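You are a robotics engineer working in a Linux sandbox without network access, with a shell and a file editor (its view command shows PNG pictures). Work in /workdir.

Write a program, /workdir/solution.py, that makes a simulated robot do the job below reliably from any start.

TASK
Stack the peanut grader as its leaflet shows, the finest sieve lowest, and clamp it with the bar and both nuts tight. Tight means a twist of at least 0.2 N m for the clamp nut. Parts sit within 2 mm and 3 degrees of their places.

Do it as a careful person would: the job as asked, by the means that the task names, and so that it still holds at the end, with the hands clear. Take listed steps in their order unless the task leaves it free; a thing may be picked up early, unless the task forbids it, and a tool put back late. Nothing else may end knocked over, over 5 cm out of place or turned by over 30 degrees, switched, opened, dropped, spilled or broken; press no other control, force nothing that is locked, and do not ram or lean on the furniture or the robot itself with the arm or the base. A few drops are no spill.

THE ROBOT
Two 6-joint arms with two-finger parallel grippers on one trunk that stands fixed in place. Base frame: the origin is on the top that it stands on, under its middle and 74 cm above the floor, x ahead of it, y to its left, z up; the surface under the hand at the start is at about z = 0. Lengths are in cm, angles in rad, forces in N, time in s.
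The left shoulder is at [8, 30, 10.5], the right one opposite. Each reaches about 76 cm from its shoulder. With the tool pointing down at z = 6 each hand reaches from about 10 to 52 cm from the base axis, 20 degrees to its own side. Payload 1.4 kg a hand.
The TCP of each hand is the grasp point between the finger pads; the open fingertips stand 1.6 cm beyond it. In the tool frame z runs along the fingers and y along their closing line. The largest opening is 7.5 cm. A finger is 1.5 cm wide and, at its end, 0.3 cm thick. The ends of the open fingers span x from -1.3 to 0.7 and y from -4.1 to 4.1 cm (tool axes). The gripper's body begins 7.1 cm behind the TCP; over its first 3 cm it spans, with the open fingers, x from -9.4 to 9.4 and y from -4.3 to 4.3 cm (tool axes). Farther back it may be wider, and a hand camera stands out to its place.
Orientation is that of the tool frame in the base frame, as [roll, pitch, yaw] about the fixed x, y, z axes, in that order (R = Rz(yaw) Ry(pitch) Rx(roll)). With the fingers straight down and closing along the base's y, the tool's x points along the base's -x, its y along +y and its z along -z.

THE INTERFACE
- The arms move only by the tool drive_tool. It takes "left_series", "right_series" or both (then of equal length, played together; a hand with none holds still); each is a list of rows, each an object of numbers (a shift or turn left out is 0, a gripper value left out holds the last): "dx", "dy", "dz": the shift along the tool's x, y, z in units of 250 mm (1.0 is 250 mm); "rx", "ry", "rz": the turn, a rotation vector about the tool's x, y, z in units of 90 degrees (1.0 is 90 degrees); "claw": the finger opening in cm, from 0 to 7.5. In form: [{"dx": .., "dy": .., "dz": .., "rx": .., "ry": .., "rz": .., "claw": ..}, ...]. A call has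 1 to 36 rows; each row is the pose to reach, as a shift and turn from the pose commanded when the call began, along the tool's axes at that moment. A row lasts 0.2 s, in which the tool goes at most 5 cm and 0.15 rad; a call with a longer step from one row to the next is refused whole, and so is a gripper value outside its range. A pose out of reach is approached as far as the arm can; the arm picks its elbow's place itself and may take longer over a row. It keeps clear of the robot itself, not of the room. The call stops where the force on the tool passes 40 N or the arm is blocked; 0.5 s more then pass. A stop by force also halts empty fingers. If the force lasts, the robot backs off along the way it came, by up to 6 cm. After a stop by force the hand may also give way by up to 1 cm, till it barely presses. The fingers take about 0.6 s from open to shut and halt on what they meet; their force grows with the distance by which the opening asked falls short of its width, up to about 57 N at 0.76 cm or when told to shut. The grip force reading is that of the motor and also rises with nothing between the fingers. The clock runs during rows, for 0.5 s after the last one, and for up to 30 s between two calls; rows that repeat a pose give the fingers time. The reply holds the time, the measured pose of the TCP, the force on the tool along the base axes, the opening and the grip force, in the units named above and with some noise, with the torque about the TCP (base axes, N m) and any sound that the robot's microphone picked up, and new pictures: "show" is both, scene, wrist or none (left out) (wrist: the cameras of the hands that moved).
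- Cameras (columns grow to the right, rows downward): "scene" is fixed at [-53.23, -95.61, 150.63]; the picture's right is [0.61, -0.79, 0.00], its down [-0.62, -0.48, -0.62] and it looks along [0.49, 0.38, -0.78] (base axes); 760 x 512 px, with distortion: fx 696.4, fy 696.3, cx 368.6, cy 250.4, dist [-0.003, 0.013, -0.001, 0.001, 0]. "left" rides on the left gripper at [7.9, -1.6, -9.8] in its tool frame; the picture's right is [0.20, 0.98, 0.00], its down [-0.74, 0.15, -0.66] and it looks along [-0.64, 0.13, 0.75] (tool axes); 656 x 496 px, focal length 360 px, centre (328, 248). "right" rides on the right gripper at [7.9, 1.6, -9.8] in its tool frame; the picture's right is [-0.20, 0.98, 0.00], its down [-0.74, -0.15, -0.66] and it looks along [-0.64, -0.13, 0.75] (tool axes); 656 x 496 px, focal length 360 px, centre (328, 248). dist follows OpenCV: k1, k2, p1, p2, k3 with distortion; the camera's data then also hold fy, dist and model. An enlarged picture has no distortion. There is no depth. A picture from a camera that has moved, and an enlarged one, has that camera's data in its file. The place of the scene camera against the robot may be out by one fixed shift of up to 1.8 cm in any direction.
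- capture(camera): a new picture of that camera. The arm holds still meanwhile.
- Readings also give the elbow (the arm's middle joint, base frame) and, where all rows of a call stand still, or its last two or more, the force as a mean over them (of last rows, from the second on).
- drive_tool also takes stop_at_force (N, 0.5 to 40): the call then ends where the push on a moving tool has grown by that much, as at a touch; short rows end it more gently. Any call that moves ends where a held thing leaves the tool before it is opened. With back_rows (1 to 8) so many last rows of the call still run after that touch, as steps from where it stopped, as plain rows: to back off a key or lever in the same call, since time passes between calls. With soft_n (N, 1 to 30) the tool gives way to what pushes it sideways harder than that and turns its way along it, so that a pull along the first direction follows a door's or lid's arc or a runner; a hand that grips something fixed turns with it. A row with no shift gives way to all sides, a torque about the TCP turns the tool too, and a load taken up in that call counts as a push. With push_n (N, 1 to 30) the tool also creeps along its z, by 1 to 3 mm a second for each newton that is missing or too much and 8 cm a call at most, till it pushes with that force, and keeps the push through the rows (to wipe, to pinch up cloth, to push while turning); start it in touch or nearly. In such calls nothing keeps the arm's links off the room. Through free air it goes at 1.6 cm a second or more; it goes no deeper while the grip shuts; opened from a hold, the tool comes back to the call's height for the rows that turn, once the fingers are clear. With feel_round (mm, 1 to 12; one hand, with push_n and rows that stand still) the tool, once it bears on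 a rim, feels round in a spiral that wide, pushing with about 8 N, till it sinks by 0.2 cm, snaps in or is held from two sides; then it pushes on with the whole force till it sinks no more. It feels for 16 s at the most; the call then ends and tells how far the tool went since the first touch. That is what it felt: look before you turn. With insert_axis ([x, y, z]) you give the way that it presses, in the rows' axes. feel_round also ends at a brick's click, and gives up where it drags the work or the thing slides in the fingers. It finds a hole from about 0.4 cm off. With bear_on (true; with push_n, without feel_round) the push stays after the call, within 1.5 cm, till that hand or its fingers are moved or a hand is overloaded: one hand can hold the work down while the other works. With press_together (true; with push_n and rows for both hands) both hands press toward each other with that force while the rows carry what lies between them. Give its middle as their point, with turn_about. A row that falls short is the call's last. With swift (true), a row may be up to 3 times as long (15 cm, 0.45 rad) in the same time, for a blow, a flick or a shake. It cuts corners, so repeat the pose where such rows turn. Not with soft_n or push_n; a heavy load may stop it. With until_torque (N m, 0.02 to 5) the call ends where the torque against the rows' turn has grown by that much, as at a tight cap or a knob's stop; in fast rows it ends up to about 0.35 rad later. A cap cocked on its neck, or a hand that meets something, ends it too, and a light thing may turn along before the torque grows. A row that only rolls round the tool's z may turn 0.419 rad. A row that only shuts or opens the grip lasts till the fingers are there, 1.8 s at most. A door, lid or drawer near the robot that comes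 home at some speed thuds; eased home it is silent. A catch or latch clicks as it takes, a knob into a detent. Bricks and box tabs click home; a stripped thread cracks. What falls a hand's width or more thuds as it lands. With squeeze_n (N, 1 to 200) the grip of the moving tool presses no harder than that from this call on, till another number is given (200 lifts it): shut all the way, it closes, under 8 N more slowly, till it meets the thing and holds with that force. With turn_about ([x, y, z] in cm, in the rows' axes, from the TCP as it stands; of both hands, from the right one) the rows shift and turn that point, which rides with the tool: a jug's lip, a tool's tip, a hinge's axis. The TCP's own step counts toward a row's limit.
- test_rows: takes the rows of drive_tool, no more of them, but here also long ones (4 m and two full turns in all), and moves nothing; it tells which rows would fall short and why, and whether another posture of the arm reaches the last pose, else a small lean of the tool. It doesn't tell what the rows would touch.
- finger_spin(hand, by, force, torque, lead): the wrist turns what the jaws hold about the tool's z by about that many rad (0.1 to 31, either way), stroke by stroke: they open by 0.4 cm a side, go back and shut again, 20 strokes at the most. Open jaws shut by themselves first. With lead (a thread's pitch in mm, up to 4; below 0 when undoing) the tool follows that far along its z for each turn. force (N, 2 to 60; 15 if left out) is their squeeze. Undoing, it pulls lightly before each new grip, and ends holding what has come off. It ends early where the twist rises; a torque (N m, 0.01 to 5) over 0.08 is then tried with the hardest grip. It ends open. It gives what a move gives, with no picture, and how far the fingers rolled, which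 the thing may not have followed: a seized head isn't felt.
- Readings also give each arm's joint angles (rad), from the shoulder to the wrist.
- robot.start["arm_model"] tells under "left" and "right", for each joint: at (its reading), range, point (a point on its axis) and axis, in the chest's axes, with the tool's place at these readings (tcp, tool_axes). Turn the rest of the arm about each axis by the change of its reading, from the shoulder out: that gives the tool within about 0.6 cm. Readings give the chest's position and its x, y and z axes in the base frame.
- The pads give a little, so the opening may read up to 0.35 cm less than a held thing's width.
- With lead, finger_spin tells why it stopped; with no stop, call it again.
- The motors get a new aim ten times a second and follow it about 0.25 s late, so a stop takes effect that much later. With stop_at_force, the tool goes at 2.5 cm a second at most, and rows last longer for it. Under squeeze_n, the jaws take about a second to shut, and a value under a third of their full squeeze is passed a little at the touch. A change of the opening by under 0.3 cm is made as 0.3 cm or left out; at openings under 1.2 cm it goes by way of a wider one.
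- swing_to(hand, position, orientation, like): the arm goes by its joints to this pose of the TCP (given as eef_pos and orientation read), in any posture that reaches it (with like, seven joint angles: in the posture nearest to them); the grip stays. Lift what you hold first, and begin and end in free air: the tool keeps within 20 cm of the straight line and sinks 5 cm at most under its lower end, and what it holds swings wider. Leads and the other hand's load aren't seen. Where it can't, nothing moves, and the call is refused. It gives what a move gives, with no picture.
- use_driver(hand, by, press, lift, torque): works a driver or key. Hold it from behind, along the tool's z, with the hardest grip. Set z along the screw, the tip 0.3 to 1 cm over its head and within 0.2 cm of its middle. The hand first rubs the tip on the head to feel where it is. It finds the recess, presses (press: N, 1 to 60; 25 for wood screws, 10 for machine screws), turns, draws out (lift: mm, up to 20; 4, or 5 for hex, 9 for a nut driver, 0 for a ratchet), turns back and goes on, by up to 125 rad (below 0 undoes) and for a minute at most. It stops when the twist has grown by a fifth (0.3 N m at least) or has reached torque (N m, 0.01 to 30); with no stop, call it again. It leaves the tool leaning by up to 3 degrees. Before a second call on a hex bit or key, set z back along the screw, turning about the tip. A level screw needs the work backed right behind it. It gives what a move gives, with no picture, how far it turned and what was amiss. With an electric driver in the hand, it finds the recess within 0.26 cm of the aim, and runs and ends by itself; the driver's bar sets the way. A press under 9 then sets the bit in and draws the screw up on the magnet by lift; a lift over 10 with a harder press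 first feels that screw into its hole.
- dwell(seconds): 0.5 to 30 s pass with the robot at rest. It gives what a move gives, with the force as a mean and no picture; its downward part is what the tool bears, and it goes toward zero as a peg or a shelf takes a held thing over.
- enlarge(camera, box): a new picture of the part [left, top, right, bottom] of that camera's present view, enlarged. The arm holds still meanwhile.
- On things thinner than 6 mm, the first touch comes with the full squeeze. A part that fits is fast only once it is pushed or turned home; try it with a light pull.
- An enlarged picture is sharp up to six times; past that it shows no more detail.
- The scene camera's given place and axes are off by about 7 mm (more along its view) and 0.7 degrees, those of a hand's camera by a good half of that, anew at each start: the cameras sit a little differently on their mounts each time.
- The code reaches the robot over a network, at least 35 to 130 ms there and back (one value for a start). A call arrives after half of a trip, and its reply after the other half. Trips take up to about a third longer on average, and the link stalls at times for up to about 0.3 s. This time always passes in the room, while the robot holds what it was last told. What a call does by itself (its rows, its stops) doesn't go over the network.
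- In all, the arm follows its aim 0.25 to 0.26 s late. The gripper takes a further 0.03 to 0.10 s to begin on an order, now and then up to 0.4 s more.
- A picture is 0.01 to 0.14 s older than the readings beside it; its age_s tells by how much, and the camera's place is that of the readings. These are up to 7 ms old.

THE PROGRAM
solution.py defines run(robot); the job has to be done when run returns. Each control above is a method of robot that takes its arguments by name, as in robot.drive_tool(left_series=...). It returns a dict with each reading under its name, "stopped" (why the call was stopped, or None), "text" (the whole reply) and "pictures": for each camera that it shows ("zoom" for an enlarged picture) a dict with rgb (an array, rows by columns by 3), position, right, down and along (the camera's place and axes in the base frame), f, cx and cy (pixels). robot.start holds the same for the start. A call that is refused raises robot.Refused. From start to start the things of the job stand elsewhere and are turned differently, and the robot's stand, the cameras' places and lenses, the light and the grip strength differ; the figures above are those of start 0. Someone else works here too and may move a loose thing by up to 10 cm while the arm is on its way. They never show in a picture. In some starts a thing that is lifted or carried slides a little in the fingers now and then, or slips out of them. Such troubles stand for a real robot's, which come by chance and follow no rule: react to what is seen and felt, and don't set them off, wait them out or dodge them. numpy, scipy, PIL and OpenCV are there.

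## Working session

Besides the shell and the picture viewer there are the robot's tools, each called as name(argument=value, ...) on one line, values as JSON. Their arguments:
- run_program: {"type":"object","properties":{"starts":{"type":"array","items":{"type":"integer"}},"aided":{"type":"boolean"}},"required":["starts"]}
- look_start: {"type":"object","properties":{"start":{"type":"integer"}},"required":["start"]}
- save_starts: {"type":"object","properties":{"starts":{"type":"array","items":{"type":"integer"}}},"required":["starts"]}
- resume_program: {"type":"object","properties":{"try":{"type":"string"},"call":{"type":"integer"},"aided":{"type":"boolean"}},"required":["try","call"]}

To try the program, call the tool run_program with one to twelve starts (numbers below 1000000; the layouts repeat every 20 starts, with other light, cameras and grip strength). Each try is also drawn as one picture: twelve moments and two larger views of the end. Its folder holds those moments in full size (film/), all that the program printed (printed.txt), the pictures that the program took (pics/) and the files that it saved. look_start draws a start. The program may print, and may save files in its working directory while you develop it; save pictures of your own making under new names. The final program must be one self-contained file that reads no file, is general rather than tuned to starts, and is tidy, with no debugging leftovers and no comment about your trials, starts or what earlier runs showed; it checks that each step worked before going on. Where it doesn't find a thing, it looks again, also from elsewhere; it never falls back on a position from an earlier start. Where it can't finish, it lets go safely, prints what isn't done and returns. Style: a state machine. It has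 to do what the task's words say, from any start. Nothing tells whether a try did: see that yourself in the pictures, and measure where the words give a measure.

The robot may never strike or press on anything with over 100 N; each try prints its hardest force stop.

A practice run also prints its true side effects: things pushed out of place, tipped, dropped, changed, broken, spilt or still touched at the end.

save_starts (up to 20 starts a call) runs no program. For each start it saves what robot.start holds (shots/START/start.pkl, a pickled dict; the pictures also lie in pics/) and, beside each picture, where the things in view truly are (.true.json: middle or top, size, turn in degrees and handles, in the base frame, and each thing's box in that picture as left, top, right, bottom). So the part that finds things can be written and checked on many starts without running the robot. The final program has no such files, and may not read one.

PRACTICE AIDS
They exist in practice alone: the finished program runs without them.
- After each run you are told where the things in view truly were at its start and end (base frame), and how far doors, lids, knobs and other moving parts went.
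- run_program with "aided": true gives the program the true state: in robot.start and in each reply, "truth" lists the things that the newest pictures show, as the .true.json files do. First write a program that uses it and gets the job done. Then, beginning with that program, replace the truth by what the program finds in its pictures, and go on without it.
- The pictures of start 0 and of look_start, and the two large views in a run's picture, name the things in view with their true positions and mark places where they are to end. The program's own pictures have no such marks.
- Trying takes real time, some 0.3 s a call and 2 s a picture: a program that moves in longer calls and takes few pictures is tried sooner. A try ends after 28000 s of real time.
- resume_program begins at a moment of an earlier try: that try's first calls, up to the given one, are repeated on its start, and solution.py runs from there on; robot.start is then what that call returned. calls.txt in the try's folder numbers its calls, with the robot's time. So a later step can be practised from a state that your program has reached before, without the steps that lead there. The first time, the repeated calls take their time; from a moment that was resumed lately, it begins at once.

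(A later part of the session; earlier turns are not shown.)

```bash
cd /workdir; ls; wc -l src/*.py lib/*.py; cat build.sh; cat solution.py | head -60
```

```text
__pycache__
build.sh
lib
main.py
pics
runs
shots
solution.py
src
start0
view
    17 src/00_head.py
   199 src/10_geometry.py
   179 src/20_shapes.py
   131 src/30_world.py
   170 src/40_plans.py
   286 src/50_vision.py
   183 src/60_arm.py
   197 src/70_eyes.py
   102 src/80_job.py
     2 src/90_run.py
    66 lib/ba.py
    28 lib/ba2.py
    32 lib/ba3.py
    21 lib/ba4.py
    19 lib/cal.py
    43 lib/dev.py
    12 lib/dv.py
   100 lib/ex.py
    41 lib/feas.py
    13 lib/feas2.py
    18 lib/feas3.py
    11 lib/fing.py
    20 lib/fing2.py
    39 lib/fing3.py
    65 lib/kin.py
     6 lib/lay.py
     6 lib/show.py
    15 lib/t_scene.py
    82 lib/vis0.py
    12 lib/vw.py
  2115 total
#!/bin/bash
cd /workdir; python - <<'P'
import glob
open('main.py','w').write('\n\n\n'.join(open(f).read().strip('\n') for f in sorted(glob.glob('src/[0-9]*.py')))+'\n')
P
import sys; sys.path.insert(0,'/workdir/lib')
from dev import *
def run(robot):
    tap=Tap(robot); install(tap); Job.choose=None; j=Job(tap); st=j.survey
    while st:
        t0=time.process_time(); nm=st.__name__; log(nm); st=st()
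        print(nm,tap.n,tap.t,f'cpu {time.process_time()-t0:.0f}',errors(j,tap))
    x=j.eyes.calibration.state
    for k in (0,12): print(x[k:k+6]/DEG,x[k+6:k+9],x[k+9:k+12]/DEG)
```

```bash
cd /workdir; cat src/00_head.py src/10_geometry.py src/20_shapes.py
```

```text
"""Stack the peanut grader and clamp it with its bar and two nuts.

The hand cameras calibrate the arms against the stand. Each part is then found, gripped, measured in
the hand, set down under visual control and checked. Lengths are in cm and angles in rad.
"""
from dataclasses import dataclass, field

import cv2
import numpy as np
from scipy.spatial.transform import Rotation

RANDOM = np.random.default_rng(1)
DEG = np.pi / 180


class Trouble(Exception):
    """A step did not work out; the state machine decides what to do about it."""
# ---------------------------------------------------------------------------------------------------
# Geometry. All functions take single poses or stacks of them.

DOWN = np.diag([-1.0, 1.0, -1.0])
UP = np.array([0.0, 0.0, 1.0])


def turn(axis, angle):
    """The rotation about the x, y or z axis (0, 1, 2)."""
    i, j = (axis + 1) % 3, (axis + 2) % 3
    rot = np.zeros(np.shape(angle) + (3, 3))
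    rot[..., axis, axis] = 1
    rot[..., i, i] = rot[..., j, j] = np.cos(angle)
    rot[..., j, i], rot[..., i, j] = np.sin(angle), -np.sin(angle)
    return rot


def pose(rot, place):
    out = np.zeros(np.broadcast_shapes(np.shape(rot)[:-2], np.shape(place)[:-1]) + (4, 4))
    out[..., :3, :3], out[..., :3, 3], out[..., 3, 3] = rot, place, 1
    return out


def vector(*parts):
    return np.stack(np.broadcast_arrays(*parts), -1).astype(float)


def flat(x, y, z, yaw=0.0):
    return pose(turn(2, yaw), vector(x, y, z))


def inverse(frame):
    back = np.swapaxes(frame[..., :3, :3], -1, -2)
    return pose(back, -(back @ frame[..., :3, 3:])[..., 0])


def apply(frame, points):
    """Points given in a frame, in the axes that the frame itself is given in."""
    moved = np.atleast_2d(points) @ np.swapaxes(frame[..., :3, :3], -1, -2) + frame[..., None, :3, 3]
    return moved[..., 0, :] if np.ndim(points) == 1 else moved


def shifted(frame, by):
    return pose(frame[..., :3, :3], frame[..., :3, 3] + by)


def nudged(frame, step):
    """The frame shifted by step[:3] and turned about its origin by step[3:], in base axes."""
    rot = Rotation.from_rotvec(np.array(step[..., 3:])).as_matrix()
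    return pose(rot @ frame[..., :3, :3], frame[..., :3, 3] + step[..., :3])


def offset(start, end):
    """The step that nudges start onto end."""
    rot = end[..., :3, :3] @ np.swapaxes(start[..., :3, :3], -1, -2)
    return np.concatenate([end[..., :3, 3] - start[..., :3, 3], Rotation.from_matrix(rot).as_rotvec()], -1)


def straight(start, end, shift=2.5, twist=0.09):
    """Poses along the straight way to end, no more than shift and twist apart."""
    step = offset(start, end)
    count = int(np.ceil(max(1, norm(step[:3]) / shift, norm(step[3:]) / twist)))
    return nudged(start, np.arange(1, count + 1)[:, None] / count * step)


def norm(vectors):
    return np.linalg.norm(vectors, axis=-1)


def wrap(angle, period=2 * np.pi):
    return (angle + period / 2) % period - period / 2


def bearing(vectors):
    return np.arctan2(vectors[..., 1], vectors[..., 0])


def slant(frame):
    """The angle between a frame's z axis and the vertical."""
    return np.arccos(np.clip(frame[..., 2, 2], -1, 1))


def upright(axis):
    """The least rotation that takes the vertical onto the axis."""
    about = np.cross(UP, axis) + [1e-9, 0, 0]
    angle = np.arctan2(norm(about), axis[..., 2])
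    return Rotation.from_rotvec(about * (angle / norm(about))[..., None]).as_matrix()


def leaning(heading, lean, roll=0.0):
    """The tool's orientation with the fingers leaning from straight down toward a heading."""
    return turn(2, heading) @ turn(0, roll) @ turn(1, -np.asarray(lean)) @ DOWN


def from_params(params):
    """The tool pose for x, y, z, heading, lean and roll."""
    return pose(leaning(params[..., 3], params[..., 4], params[..., 5]), params[..., :3])


def to_params(tool):
    heading, roll, pitch = Rotation.from_matrix(tool[:3, :3] @ DOWN).as_euler("ZXY")
    return np.r_[tool[:3, 3], heading, -pitch, roll]


def grid(*axes):
    """Every combination of the axes' values, as one flat array for each axis."""
    return [values.ravel() for values in np.meshgrid(*axes, indexing="ij")]


# ---------------------------------------------------------------------------------------------------
# The arm and its gripper

SIDE = {"left": 1.0, "right": -1.0}
UPPER_ARM, FOREARM, FOREARM_BEND, WRIST, HAND, HAND_OFFSET = 26.4, 25.224, 0.2402, 7.4, 16.62, 4.41
JOINT_LOW = np.array([-2.583, -1.536, 0.45, -1.536, 0.035, -2.059])
JOINT_HIGH = np.array([3.019, 2.059, 3.054, 1.536, 3.107, 2.059])
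FULL_OPENING = 7.5


def arm_base(hand):
    return np.array([6.0, 30 * SIDE[hand], 10.5])


def skeleton(hand, joints):
    """The tool's pose, and the places of shoulder, elbow and the two wrist joints."""
    q1, q2, q3, q4, q5, q6 = np.moveaxis(joints, -1, 0)
    side = SIDE[hand]
    swing = turn(2, -side * q1)
    shoulder = arm_base(hand) + 2 * swing[..., 0]
    elbow = shoulder + UPPER_ARM * (swing @ turn(1, q2))[..., 2]
    pitch = elbow + FOREARM * (swing @ turn(1, q2 + q3 - FOREARM_BEND))[..., 2]
    rot = swing @ turn(1, q2 + q3 + q4 - np.pi)
    wrist = pitch - WRIST * rot[..., 2]
    rot = rot @ turn(0, side * (q5 - np.pi / 2)) @ turn(2, side * q6) @ DOWN
    tool = pose(rot, wrist + HAND * rot[..., 2] + HAND_OFFSET * rot[..., 0])
    return tool, np.stack([shoulder, elbow, pitch, wrist], -2)


def forward(hand, joints):
    return skeleton(hand, joints)[0]


def joints_for(hand, tool):
    """The joint angles for a tool pose; beyond reach, the elbow's angle lies outside its range."""
    rot, side = tool[..., :3, :3], SIDE[hand]
    wrist = tool[..., :3, 3] - HAND * rot[..., 2] - HAND_OFFSET * rot[..., 0] - arm_base(hand)
    swing = bearing(wrist)
    rest = turn(2, -swing) @ rot @ DOWN
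    yaw = np.arcsin(np.clip(-rest[..., 1, 2], -1, 1))
    pitch = np.arctan2(rest[..., 0, 2], rest[..., 2, 2])
    roll = np.arctan2(rest[..., 1, 0], rest[..., 1, 1])
    out, up = norm(wrist[..., :2]) - 2 + WRIST * np.sin(pitch), wrist[..., 2] + WRIST * np.cos(pitch)
    cosine = (out ** 2 + up ** 2 - UPPER_ARM ** 2 - FOREARM ** 2) / (2 * UPPER_ARM * FOREARM)
    bend = np.arccos(np.clip(cosine, -1, 1))
    q2 = np.arctan2(out, up) - np.arctan2(FOREARM * np.sin(bend), UPPER_ARM + FOREARM * np.cos(bend))
    q3 = bend + FOREARM_BEND - np.maximum(cosine - 1, 0)
    return vector(-side * swing, q2, q3, pitch + np.pi - q2 - q3, np.pi / 2 + side * yaw, side * roll)


def joint_margin(joints):
    return np.minimum(joints - JOINT_LOW, JOINT_HIGH - joints).min(-1)


def chain(start, end, count, radius):
    """Balls (x, y, z, radius) along a line."""
    return np.column_stack([np.linspace(start, end, count), np.full(count, radius)])


def finger_balls(opening):
    levels = ((1.45, -0.3, 0.15, 2), (0.75, -1.0, 0.27, 3), (0.0, -1.7, 0.38, 3), (-1.0, -2.6, 0.56, 4),
              (-2.0, -3.5, 0.75, 4), (-3.5, -5.2, 1.3, 4))
    return np.vstack([chain([0.6 - r, side * (opening / 2 + r), z], [far, side * (opening / 2 + r), z], count, r)
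                      for side in (1, -1) for z, far, r, count in levels])


def body_balls(hand, opening):
    half = max(4.3, opening / 2 + 2.7) - 0.7
    balls = [chain([-0.1, y, z], [-8.7, y, z], 7, 0.8) for y in (half, -half) for z in (-5.2, -6.9)]
    balls += [chain([x, -half / 2, -5.5], [x, half / 2, -5.5], 3, 1.1) for x in (-0.4, -3.1, -5.8, -8.4)]
    camera = [9.2, -1.6 * SIDE[hand], -10.8]
    return np.vstack(balls + [chain([-4.4, 0, -9], [-4.4, 0, -15], 4, 3.1), chain([-4.4, 0, -17], [-4.4, 0, -20], 2, 3.8),
                              chain([-1.5, 0, -11.3], camera, 9, 0.9), chain(camera, camera, 1, 1.8)])


def link_balls(places):
    """Balls round the arm's links, for places as skeleton gives them."""
    shares = np.array([[1, 0, 0, 0], [0.8, 0.2, 0, 0], [0.6, 0.4, 0, 0], [0.4, 0.6, 0, 0], [0.2, 0.8, 0, 0],
                       [0, 1, 0, 0], [0, 0.8, 0.2, 0], [0, 0.6, 0.4, 0], [0, 0.4, 0.6, 0], [0, 0.2, 0.8, 0],
                       [0, 0, 1, 0], [0, 0, 0.5, 0.5]])
    return shares @ places, np.array([6, 4.5, 4.2, 4.2, 5, 6, 6.5, 6.5, 6, 5.5, 5, 4.5])


def arm_balls(hand, joints, opening):
    """Balls that cover a whole arm, in the base frame."""
    tool, places = skeleton(hand, joints)
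    links, sizes = link_balls(places)
    gripper = np.vstack([finger_balls(opening), body_balls(hand, opening)])
    return np.vstack([np.column_stack([links, 0.8 * sizes]), chain(arm_base(hand) * [1, 1, 0.3], arm_base(hand), 3, 4.5),
                      np.column_stack([apply(tool, gripper[:, :3]), gripper[:, 3] + 0.8])])
# ---------------------------------------------------------------------------------------------------
# The things. Each has its origin in the middle of its underside; stand and bar lie along their x.

BOARD_TOP = 1.2
POST_X, POST_TOP, SHOULDER, PLATE_TOP = 7.0, 20.3, 18.0, 1.4
RING_HEIGHT, SKIRT, WALL_MIDDLE = 3.4, 0.6, 4.85
LID_HEIGHT, BAR_HEIGHT, NUT_HEIGHT, NUT_RADIUS = 2.8, 1.2, 1.4, 1.4
STACK = ("pan", "blue", "green", "yellow", "red", "lid")
SIEVES = STACK[1:-1]
NUTS = ("first nut", "second nut")


@dataclass
class Box:
    half_x: float
    half_y: float
    low: float
    high: float

    def distance(self, x, y, z):
        return outside(np.abs(x) - self.half_x, np.abs(y) - self.half_y, np.maximum(self.low - z, z - self.high))

    def blocks(self, points, rays, near, far):
        for axis, half in enumerate((self.half_x, self.half_y)):
            near, far = clip_rays(points[:, axis], rays[:, axis], -half, half, near, far)
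        return near < far


@dataclass
class Tube:
    inner: float
    outer: float
    low: float
    high: float
    x: float = 0.0

    def distance(self, x, y, z):
        radius = np.hypot(x - self.x, y)
        across = np.maximum(radius - self.outer, self.inner - radius) if self.inner else radius - self.outer
        return outside(across, np.maximum(self.low - z, z - self.high))

    def blocks(self, points, rays, near, far):
        start = points[:, :2] - [self.x, 0]
        a, b, c = (rays[:, :2] ** 2).sum(1), (start * rays[:, :2]).sum(1), (start ** 2).sum(1)
        root = np.sqrt(np.maximum(b * b - a * (c - (self.outer - GRAZE) ** 2), 0))
        near, far = np.maximum(near, (-b - root) / a), np.minimum(far, (-b + root) / a)
        widest = np.maximum(near * (a * near + 2 * b), far * (a * far + 2 * b)) + c
        return (near < far) & (widest > (self.inner + GRAZE) ** 2 * (self.inner > 0))


GRAZE = 0.04


def outside(*gaps):
    """The signed distance from a solid, given the gaps to it along its axes."""
    return np.sqrt(sum(np.maximum(gap, 0) ** 2 for gap in gaps)) + np.minimum(np.max(gaps, axis=0), 0)


def clip_rays(start, rate, low, high, near, far):
    first, last = (low + GRAZE - start) / rate, (high - GRAZE - start) / rate
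    return np.maximum(near, np.minimum(first, last)), np.minimum(far, np.maximum(first, last))


def circle(radius, z, count, x=0.0):
    """Edge points as rows of place and direction."""
    angle = (np.arange(count) + 0.5) * 2 * np.pi / count
    return vector(x + radius * np.cos(angle), radius * np.sin(angle), z, -np.sin(angle), np.cos(angle), 0)


def segment(start, end, count):
    start, way = np.array(start, float), np.subtract(end, start)
    places = start + (np.arange(count)[:, None] + 0.5) / count * way
    return np.hstack([places, np.tile(way / norm(way), (count, 1))])


def rectangle(half_x, half_y, z, count_x, count_y):
    return np.vstack([segment([-half_x, s * half_y, z], [half_x, s * half_y, z], count_x) for s in (1, -1)]
                     + [segment([s * half_x, -half_y, z], [s * half_x, half_y, z], count_y) for s in (1, -1)])


def flanks(tube, eye, count):
    """The two lines that bound a tube as the eye sees it."""
    toward = eye[:2] - [tube.x, 0]
    angles = bearing(toward) + np.array([1, -1]) * np.arccos(min(1, tube.outer / (norm(toward) + 1e-9)))
    return np.vstack([segment([x, y, tube.low], [x, y, tube.high], count)
                      for x, y in zip(tube.x + tube.outer * np.cos(angles), tube.outer * np.sin(angles))])


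@dataclass
class Shape:
    """Solids for collisions and occlusion, edges and coloured spots for vision, balls for carrying."""
    solids: list
    edges: list
    outlines: list
    spots: dict
    balls: np.ndarray = None
    height: float = 0.0
    radius: float = 0.0
    round: bool = True


def rim_balls(z, size):
    return np.column_stack([circle(5 - size, z, 28)[:, :3], np.full(28, size)])


def ring_shape(colour):
    wall = Tube(4.71, 5.0, SKIRT, RING_HEIGHT)
    faces = [circle(radius, z, 16) for radius in (4.69, 5.0) for z in (1.3, 2.7)]
    return Shape([wall, Tube(0, 4.6, 0, SKIRT)],
                 [circle(5.0, RING_HEIGHT, 56), circle(4.71, RING_HEIGHT, 56), circle(5.0, SKIRT, 56)], [(wall, 5)],
                 {colour: np.vstack(faces), "not " + colour: circle(5.9, 0, 20)},
                 np.vstack([rim_balls(z, 0.6) for z in (0.6, 2.8)]), RING_HEIGHT, 5.0)


def lid_shape():
    knob = Tube(0, 1.35, 1.0, LID_HEIGHT)
    return Shape([Tube(0, 5.0, SKIRT, 1.0), Tube(0, 4.6, 0, SKIRT), knob],
                 [circle(5.0, 1.0, 64), circle(1.35, LID_HEIGHT, 24), circle(1.35, 1.0, 24)], [(knob, 6)],
                 {"steel": np.vstack([circle(2.8, 1.0, 12), circle(4.2, 1.0, 16)]), "not steel": circle(5.9, 0, 20),
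                  "black": np.vstack([circle(0.7, LID_HEIGHT, 8), circle(1.35, 1.9, 12)])},
                 rim_balls(0.5, 0.5), LID_HEIGHT, 5.0)


def bar_shape():
    holes = [circle(0.5, BAR_HEIGHT, 12, x) for x in (POST_X, -POST_X)]
    return Shape([Box(8.6, 1.2, 0, BAR_HEIGHT)],
                 [rectangle(8.6, 1.2, BAR_HEIGHT, 24, 5), rectangle(8.6, 1.2, 0, 24, 5)] + holes, [],
                 {"steel": rectangle(5.5, 0.6, BAR_HEIGHT, 10, 1), "not steel": rectangle(9.6, 2.2, 0, 10, 2)},
                 np.vstack([chain([-8, y, 0.6], [8, y, 0.6], 17, 0.6) for y in (0.6, -0.6)]), BAR_HEIGHT, 8.7, False)


def nut_shape():
    head = Tube(0.43, NUT_RADIUS, 0.4, NUT_HEIGHT)
    return Shape([head, Tube(0.43, 0.85, 0, 0.4)],
                 [circle(1.38, NUT_HEIGHT, 28), circle(1.38, 0.4, 28), circle(0.85, 0, 16)], [(head, 4)],
                 {"black": np.vstack([circle(0.9, NUT_HEIGHT, 10), circle(NUT_RADIUS, 0.9, 12), circle(1.1, 0.4, 10)]),
                  "not black": np.vstack([circle(2.2, 0, 12), circle(2.2, NUT_HEIGHT, 12)])},
                 np.column_stack([circle(0.7, 0.7, 6)[:, :3], np.full(6, 0.7)]), NUT_HEIGHT, NUT_RADIUS)


def stand_shape():
    posts = [Tube(0, 0.69, PLATE_TOP, SHOULDER, x) for x in (POST_X, -POST_X)]
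    studs = [Tube(0, 0.39, SHOULDER, POST_TOP - 0.3, x) for x in (POST_X, -POST_X)]
    edges = [rectangle(9.46, 6.21, PLATE_TOP - GRAZE, 30, 20), rectangle(9.46, 6.21, 0, 15, 10)]
    edges += [circle(radius, z, 32) for radius in (4.74, 5.24) for z in (PLATE_TOP, PLATE_TOP + 0.5)]
    edges += [circle(radius, z, 10, x) for x in (POST_X, -POST_X)
              for radius, z in ((0.69, SHOULDER), (0.69, PLATE_TOP), (0.3, POST_TOP))]
    slate = [rectangle(8.6, 5.5, PLATE_TOP, 8, 5), circle(3.0, PLATE_TOP, 10)]
    return Shape([Box(9.46, 6.21, 0, PLATE_TOP - GRAZE), Tube(4.74, 5.24, 1.0, PLATE_TOP + 0.5)] + posts + studs,
                 edges, [(post, 24) for post in posts] + [(stud, 4) for stud in studs],
                 {"slate": np.vstack(slate), "not slate": rectangle(10.6, 7.3, 0, 9, 6)},
                 None, POST_TOP, 11.4, False)


def board_shape():
    return Shape([Box(38, 17, 0, BOARD_TOP)], [rectangle(38, 17, BOARD_TOP, 70, 32), rectangle(38, 17, 0, 35, 16)], [],
                 {"wood": rectangle(36.5, 15.5, BOARD_TOP, 30, 14), "not wood": rectangle(39.5, 18.5, 0, 30, 14)},
                 None, BOARD_TOP, 41.7, False)


SHAPES = {"board": board_shape(), "stand": stand_shape(), "pan": ring_shape("steel"), "lid": lid_shape(),
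          "bar": bar_shape(), **{name: ring_shape(name) for name in SIEVES}, **{name: nut_shape() for name in NUTS}}


def distance(solids, frame, points):
    x, y, z = np.moveaxis((points - frame[:3, 3]) @ frame[:3, :3], -1, 0)
    return np.min([solid.distance(x, y, z) for solid in solids], axis=0)


def hidden(solids, frame, points, eye):
    """Which points the solids hide from the eye."""
    back = inverse(frame)
    points = apply(back, points)
    rays = apply(back, eye) - points
    rays[np.abs(rays) < 1e-9] = 1e-9
    out = np.zeros(len(points), bool)
    for solid in solids:
        out |= solid.blocks(points, rays, *clip_rays(points[:, 2], rays[:, 2], solid.low, solid.high, 0, 1))
    return out
```

```bash
cd /workdir; cat src/30_world.py src/40_plans.py
```

```text
# ---------------------------------------------------------------------------------------------------
# What stands where, and how the hands get about in it

ROOMY = 4.0
MAST = [Tube(0, 6.0, 0, 9), Tube(0, 4.0, 0, 80)]
ARM_FOOT = [Box(4.5, 10.0, 0, 1.2)]
ARM_COLUMN = [Tube(0, 6.8, 0, 16)]
LEAFLET = [Box(23.0, 1.0, 0, 33.0)]
LEAFLET_SLOPE = 33 * DEG


@dataclass
class Load:
    """A thing in the hand, with its pose in the tool's frame."""
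    name: str
    frame: np.ndarray


class World:
    def __init__(self):
        self.things = {}
        self.built = []
        self.arms = {}

    def bearers(self, frame):
        """The stand and what is stacked on it, if the pose lies on them."""
        stand = self.things["stand"]
        if frame[2, 3] < stand[2, 3] + 1 or norm(frame[:2, 3] - stand[:2, 3]) > 10:
            return set()
        return {name for name, at in self.things.items()
                if name != "board" and at[2, 3] < frame[2, 3] and norm(at[:2, 3] - stand[:2, 3]) < 2}

    def obstacles(self, arm):
        """Name, solids, frame, radius and height of all that this arm must keep off."""
        for name, frame in self.things.items():
            shape = SHAPES[name]
            yield name, shape.solids, frame, shape.radius, shape.height + shape.radius * slant(frame)
        yield "mast", MAST, np.eye(4), 6, 80
        for other in self.arms.values():
            base = arm_base(other.hand) * [1, 1, 0]
            yield "foot", ARM_FOOT, flat(*base), 11, 1.2
            way = (other.tool[:3, 3] - base) * [1, 1, 0]
            if other is arm:
                yield "column", ARM_COLUMN, flat(*base), 7, 16
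            else:
                half = norm(way) / 2 + 8
                yield "arm", [Box(half, 7.0, 0, 55)], flat(*(base + way / 2), bearing(way)), half + 4, 55
        if "board" in self.things:
            board = self.things["board"]
            across = wrap(bearing(board[:3, 0]) + np.pi / 2, np.pi)
            edge = flat(*board[:2, 3], 0, across - np.pi / 2) @ pose(turn(0, -LEAFLET_SLOPE), [0, 18.0, 0])
            yield "leaflet", LEAFLET, edge, 32, 30

    def clearance(self, arm, tools, opening, load=None, touch=None):
        """How far the arm and its load stay from everything and from its joints' limits, up to ROOMY.

        With touch (the things that the fingers are meant to meet), the fingers may also come near the table.
        """
        tools = np.asarray(tools)
        joints = joints_for(arm.hand, tools.reshape(-1, 4, 4))
        result = np.minimum(ROOMY, 40 * (joint_margin(joints - arm.offsets) - 0.05))
        live = np.flatnonzero(result > -8)
        fingers, body = finger_balls(opening), body_balls(arm.hand, opening)
        balls = [fingers, body]
        if load is not None:
            carried = SHAPES[load.name].balls
            balls.append(np.column_stack([apply(load.frame, carried[:, :3]), carried[:, 3]]))
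        balls = np.vstack(balls)
        links, link_sizes = link_balls(skeleton(arm.hand, joints[live])[1])
        points = np.concatenate([apply(tools.reshape(-1, 4, 4)[live], balls[:, :3]), links], 1)
        sizes = np.r_[balls[:, 3], link_sizes]
        is_finger, is_link = np.arange(len(sizes)) < len(fingers), np.arange(len(sizes)) >= len(balls)
        to_floor = np.where(is_finger & (touch is not None), 8.0, 1.0)
        x, y, bottom = points[..., 0], points[..., 1], points[..., 2] - sizes
        middle = self.things["board"][1, 3] if "board" in self.things else 0.0
        gaps = np.minimum(bottom * to_floor, np.minimum(max(middle + 60, 42) - y, y - min(middle - 70, -42)) - sizes)
        for name, solids, frame, radius, height in self.obstacles(arm):
            if load is not None and name == load.name:
                continue
            reach = radius + ROOMY + sizes
            if name in ("column", "foot"):
                reach[is_link] = 0
            elif touch is not None and name in touch:
                reach[is_finger] = 0
            near = np.nonzero((bottom < frame[2, 3] + height + ROOMY) & (np.abs(x - frame[0, 3]) < reach)
                              & (np.abs(y - frame[1, 3]) < reach))
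            gap = distance(solids, frame, points[near]) - sizes[near[1]]
            gaps[near] = np.minimum(gaps[near], gap * to_floor[near[1]] if name == "board" else gap)
        camera = points[:, len(fingers) + len(body) - 1, None]
        own = (norm(camera - links[:, :8]) - link_sizes[:8]).min(1, initial=99) - 2.5
        result[live] = np.minimum(result[live], np.minimum(gaps.min(1), own))
        return result.reshape(tools.shape[:-2])

    def route(self, arm, goal, want):
        """A way for the tool to the goal that keeps clear of things, short and, with a load, low."""
        opening, load = arm.opening, arm.load
        ends = np.array([to_params(arm.tool), to_params(goal)])
        at_ends = self.clearance(arm, from_params(ends), opening, load)
        scale = np.array([1, 1, 1, 13, 15, 15])

        def trace(vias, count):
            corners = np.concatenate([np.tile(ends[0], (len(vias), 1, 1)), vias, np.tile(ends[1], (len(vias), 1, 1))], 1)
            marks = np.cumsum(np.pad(norm(np.diff(corners, axis=1) * scale) + 1e-6, ((0, 0), (1, 0))), 1)
            along = marks[:, -1:] * np.linspace(0, 1, count + 1)[1:]
            shares = np.clip((along[..., None] - marks[:, None, :-1]) / np.diff(marks)[:, None], 0, 1)
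            return ends[0] + shares @ np.diff(corners, axis=1), along

        def judge(vias, count):
            params, along = trace(vias, count)
            need = np.minimum(want, np.minimum(at_ends[0] + 0.3 * along, at_ends[1] + 0.3 * (along[:, -1:] - along)))
            lack = np.maximum(need - self.clearance(arm, from_params(params), opening, load), 0)
            cost = along[:, -1] * (1 + 30 * (lack ** 2).mean(1)) + 30 * lack.max(1)
            return cost + (0 if load is None else 2 * params[..., 2].mean(1)), lack.max(1), along[:, -1]

        thirds = ends[0] + np.array([[1 / 3], [2 / 3]]) * (ends[1] - ends[0])
        vias = np.array([thirds] + [ends + [0, 0, rise, 0, 0.02 * rise, 0] for rise in (3, 6, 10, 15)])
        spread = np.array([6, 6, 5, 0.3, 0.15, 0.03])
        length = norm((ends[1] - ends[0]) * scale)
        for attempt in range(12):
            count = int(length / 2.5) + 8
            cost, _, lengths = judge(vias, count)
            order = np.argsort(cost)[:10]
            best, length = vias[order[:1]], lengths[order[0]]
            lack = judge(best, 3 * count)[1][0]
            if lack < (0.25 if attempt == 0 or attempt > 2 else 0) + 0.06 * attempt:
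                return from_params(trace(best, int(length / 2.2) + 1)[0][0])
            noise = RANDOM.normal(size=(130, 2, 6)) * spread * RANDOM.choice([0.25, 0.6, 1.3], (130, 1, 1))
            vias = np.concatenate([vias[order], vias[RANDOM.choice(order, 130)] + noise])
        raise Trouble(f"the {arm.hand} hand finds no free way")


# ---------------------------------------------------------------------------------------------------
# Choosing grips

LEANS = np.arange(10, 76, 5) * DEG
HOVER = 5.0
GOOD_ROOM, LEAST_ROOM = 2.2, 0.3


@dataclass
class Transfer:
    """One pick and place. The goal is the thing's seat, or a stop on the way where the grip can change."""
    name: str
    arm: "Arm"
    lean: float
    side: float
    pick_heading: float
    goal: np.ndarray
    place_heading: float
    final: bool
    place_lean: float = None


def is_ring(name):
    return name in STACK[:-1]


def grip_opening(name):
    return 2.4 if is_ring(name) else 3.3 if name == "bar" else 4.6


def release_opening(name):
    return 1.6 if is_ring(name) else 3.3 if name == "bar" else 4.2


def grip_pose(name, frame, heading, lean, side=0.0):
    """The tool's pose for a grip: on a ring's wall to one side, on the bar at or before its middle, else centred."""
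    fingers = leaning(0.0, lean)
    pad = fingers @ ([-0.5, 0, 0.4] if is_ring(name) else [0, 0, 1.1])
    lowest = np.minimum((fingers @ [0.6, 0, 1.6])[..., 2], (fingers @ [-0.4, 0, 1.6])[..., 2])
    ahead, aside = (3.0 * side, 0.0) if name == "bar" else (0.0, WALL_MIDDLE * side)
    within = pose(fingers, vector(ahead - pad[..., 0], aside, (1.4 if name in STACK else 0.27) - lowest))
    return pose(upright(frame[:3, 2]) @ turn(2, heading), frame[:3, 3]) @ within


def sides_for(name):
    return np.array([1.0, -1.0] if is_ring(name) else [0.0, -1.0, 1.0] if name == "bar" else [0.0])


def headings_for(name, frame, step):
    if name == "bar":
        return wrap(bearing(upright(frame[:3, 2]).T @ frame[:3, 0]) + np.array([0, np.pi]))
    return np.arange(-165, 166, step) * DEG


def approach(name, tools, side, stand):
    """Shifts from the tool's pose at a seat, in the order in which the thing comes in."""
    if name not in STACK:
        rise = POST_TOP - SHOULDER - (0 if name == "bar" else BAR_HEIGHT)
        return np.broadcast_to([(rise + 2.0) * UP, (rise + 0.6) * UP, 0 * UP], tools.shape[:-2] + (3, 3))
    way = side * (tools[..., :3, 1] @ stand[:3, 1]) if is_ring(name) else tools[..., :3, 2] @ stand[:3, 1]
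    out = -np.sign(way + 1e-9)[..., None] * stand[:3, 1] * (-1 if is_ring(name) else 1)
    return np.stack([8.0 * out + 2.4 * UP, 4.0 * out + 2.2 * UP, 0 * out + 1.6 * UP, 0 * out], -2)


def grip_table(world, name, frame, seat=False, step=5):
    """The room that each grip (arm, lean, side) has on a thing at this pose, and its best heading."""
    headings = headings_for(name, frame, step)
    lean, side, heading = np.meshgrid(LEANS, sides_for(name), headings, indexing="ij")
    tools = grip_pose(name, frame, heading, lean, side)
    shifts = approach(name, tools, side, world.things["stand"]) if seat else np.array([HOVER * UP, 2 * UP, 0 * UP])
    tools = shifted(tools[..., None, :, :], shifts)
    touch = world.bearers(frame) | {name}
    opening = release_opening(name) if seat else grip_opening(name)
    rooms, best = [], []
    for arm in world.arms.values():
        room = np.minimum(world.clearance(arm, tools, opening, touch=touch).min(-1), GOOD_ROOM + 1)
        if seat and name in NUTS:
            room = np.min([np.roll(room, back, -1) for back in range(13)], axis=0)
        askew = np.abs(wrap(heading - bearing(frame[:3, 3] - arm_base(arm.hand))))
        merit = np.minimum(room, GOOD_ROOM) + 0.2 * (room - GOOD_ROOM - 1) - 0.1 * askew
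        rooms.append(merit.max(-1) + 0.4)
        best.append(headings[merit.argmax(-1)])
    return np.array(rooms), np.array(best)


def free_spots(world, name, count):
    """Poses on the board where a thing could be put down, the roomiest first."""
    board, shape = world.things["board"], SHAPES[name]
    along, across, yaw = grid(np.arange(-30, 31, 5), np.arange(-12, 13, 4), [0] if shape.round else np.arange(6) * np.pi / 6)
    spots = board @ flat(along, across, BOARD_TOP, yaw)
    points = apply(spots, shape.balls[:, :3])
    room = np.full(len(spots), 7.0)
    for other, frame in world.things.items():
        if other not in (name, "board"):
            room = np.minimum(room, distance(SHAPES[other].solids, frame, points).min(1))
    score = room - 0.08 * norm(spots[:, :2, 3] - [30, 0]) + RANDOM.uniform(0, 2, len(spots))
    return [spots[i] for i in np.argsort(-score) if room[i] > 2.5][:count]


def stops_for(world, name):
    """Where a thing can rest while the grip changes. On the lid's knob, the bar can be taken from the side."""
    stops = free_spots(world, name, 30 if name == "bar" else 10)
    if name == "bar":
        across = bearing(world.things["stand"][:3, 0])
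        knob = world.things["lid"][:3, 3] + LID_HEIGHT * UP
        stops += [flat(*knob, across + angle * DEG) for angle in range(40, 141, 10)]
    return stops


def plan_transfer(world, name, seats):
    """The first step of the roomiest way to bring a thing to one of the seats."""
    liking = -0.8 * np.abs(LEANS - (40 if name == "bar" else 35) * DEG)[:, None] - 0.3 * np.abs(sides_for(name))
    frames = [world.things[name]] + seats
    tables = [grip_table(world, name, frame, seat=index > 0) for index, frame in enumerate(frames)]

    def link(first, second):
        rooms = np.minimum(tables[first][0], tables[second][0])
        merit = rooms + 0.1 * (tables[first][0] + tables[second][0]) + liking
        choice = np.unravel_index(merit.argmax(), merit.shape)
        return rooms[choice], choice

    worth = {index: np.inf for index in range(1, len(frames))}
    if max(link(0, index)[0] for index in worth) < 1.3:
        frames += stops_for(world, name)
        tables += [grip_table(world, name, frame, step=15) for frame in frames[len(tables):]]
        for _ in range(2):
            worth |= {stop: max(min(link(stop, onward)[0], value) for onward, value in worth.items()) - 0.3
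                      for stop in range(len(seats) + 1, len(frames))}
    goal = max(worth, key=lambda index: min(link(0, index)[0] - 0.3 * (index > len(seats)), worth[index]))
    room, choice = link(0, goal)
    if room < LEAST_ROOM:
        raise Trouble(f"no grip reaches the {name}")
    return Transfer(name, list(world.arms.values())[choice[0]], LEANS[choice[1]], sides_for(name)[choice[2]],
                    tables[0][1][choice], frames[goal], tables[goal][1][choice], goal <= len(seats))


def stroke_arc(world, arm, nut, leans):
    """The lean and the first and last heading of the longest stroke that turns a nut down."""
    headings = np.arange(-165, 166, 5) * DEG
    lean, heading = np.meshgrid(leans, headings, indexing="ij")
    tools = grip_pose(NUTS[0], nut, heading, lean)
    rooms = np.min([world.clearance(arm, shifted(tools, rise * UP), 4.2, touch=set(world.things)) for rise in (0, 1.5)], 0)
    best = -np.inf, None
    for row, room in zip(leans, rooms):
        for count in range(5, 25):
            least = np.lib.stride_tricks.sliding_window_view(room, count).min(1)
            start = least.argmax()
            merit = 3 * min(least[start], 1.6) + 0.2 * least[start] + 0.12 * count - 3 * abs(row - 35 * DEG)
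            if least[start] > LEAST_ROOM and merit > best[0]:
                best = merit, (row, headings[start + count - 1], headings[start])
    return best


def view_poses(world, arm, target, nearest, farthest, opening):
    """Tool poses with room to spare from which the hand's camera has a point in view below the fingers."""
    count = 1500
    radial = bearing(target - arm_base(arm.hand))
    rot = leaning(radial + RANDOM.uniform(-1.6, 1.6, count), RANDOM.uniform(-10, 50, count) * DEG,
                  RANDOM.uniform(-0.3, 0.3, count))
    rays = vector(RANDOM.uniform(-0.25, 0.25, count), RANDOM.uniform(-0.38, -0.15, count), 1)
    within = apply(arm.mount, rays * RANDOM.uniform(nearest, farthest, (count, 1)))
    tools = pose(rot, target - (rot @ within[..., None])[..., 0])
    return tools[(world.clearance(arm, tools, opening) > 3.5) & (tools[:, 2, 3] > 9)]


def rest_pose(world, arm, height=18.0):
    """A pose out of the other arm's way, swung as far outward as there is room."""
    swing = SIDE[arm.hand] * np.array([45, 35, 25, 15, 5, 0, -10]) * DEG
    tools = pose(leaning(swing, (height - 3) * 1.2 * DEG), arm_base(arm.hand) + vector(30 * np.cos(swing), 30 * np.sin(swing), height - 10.5))
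    return tools[np.argmax(np.minimum(world.clearance(arm, tools, 2.4), 3.0))]
```

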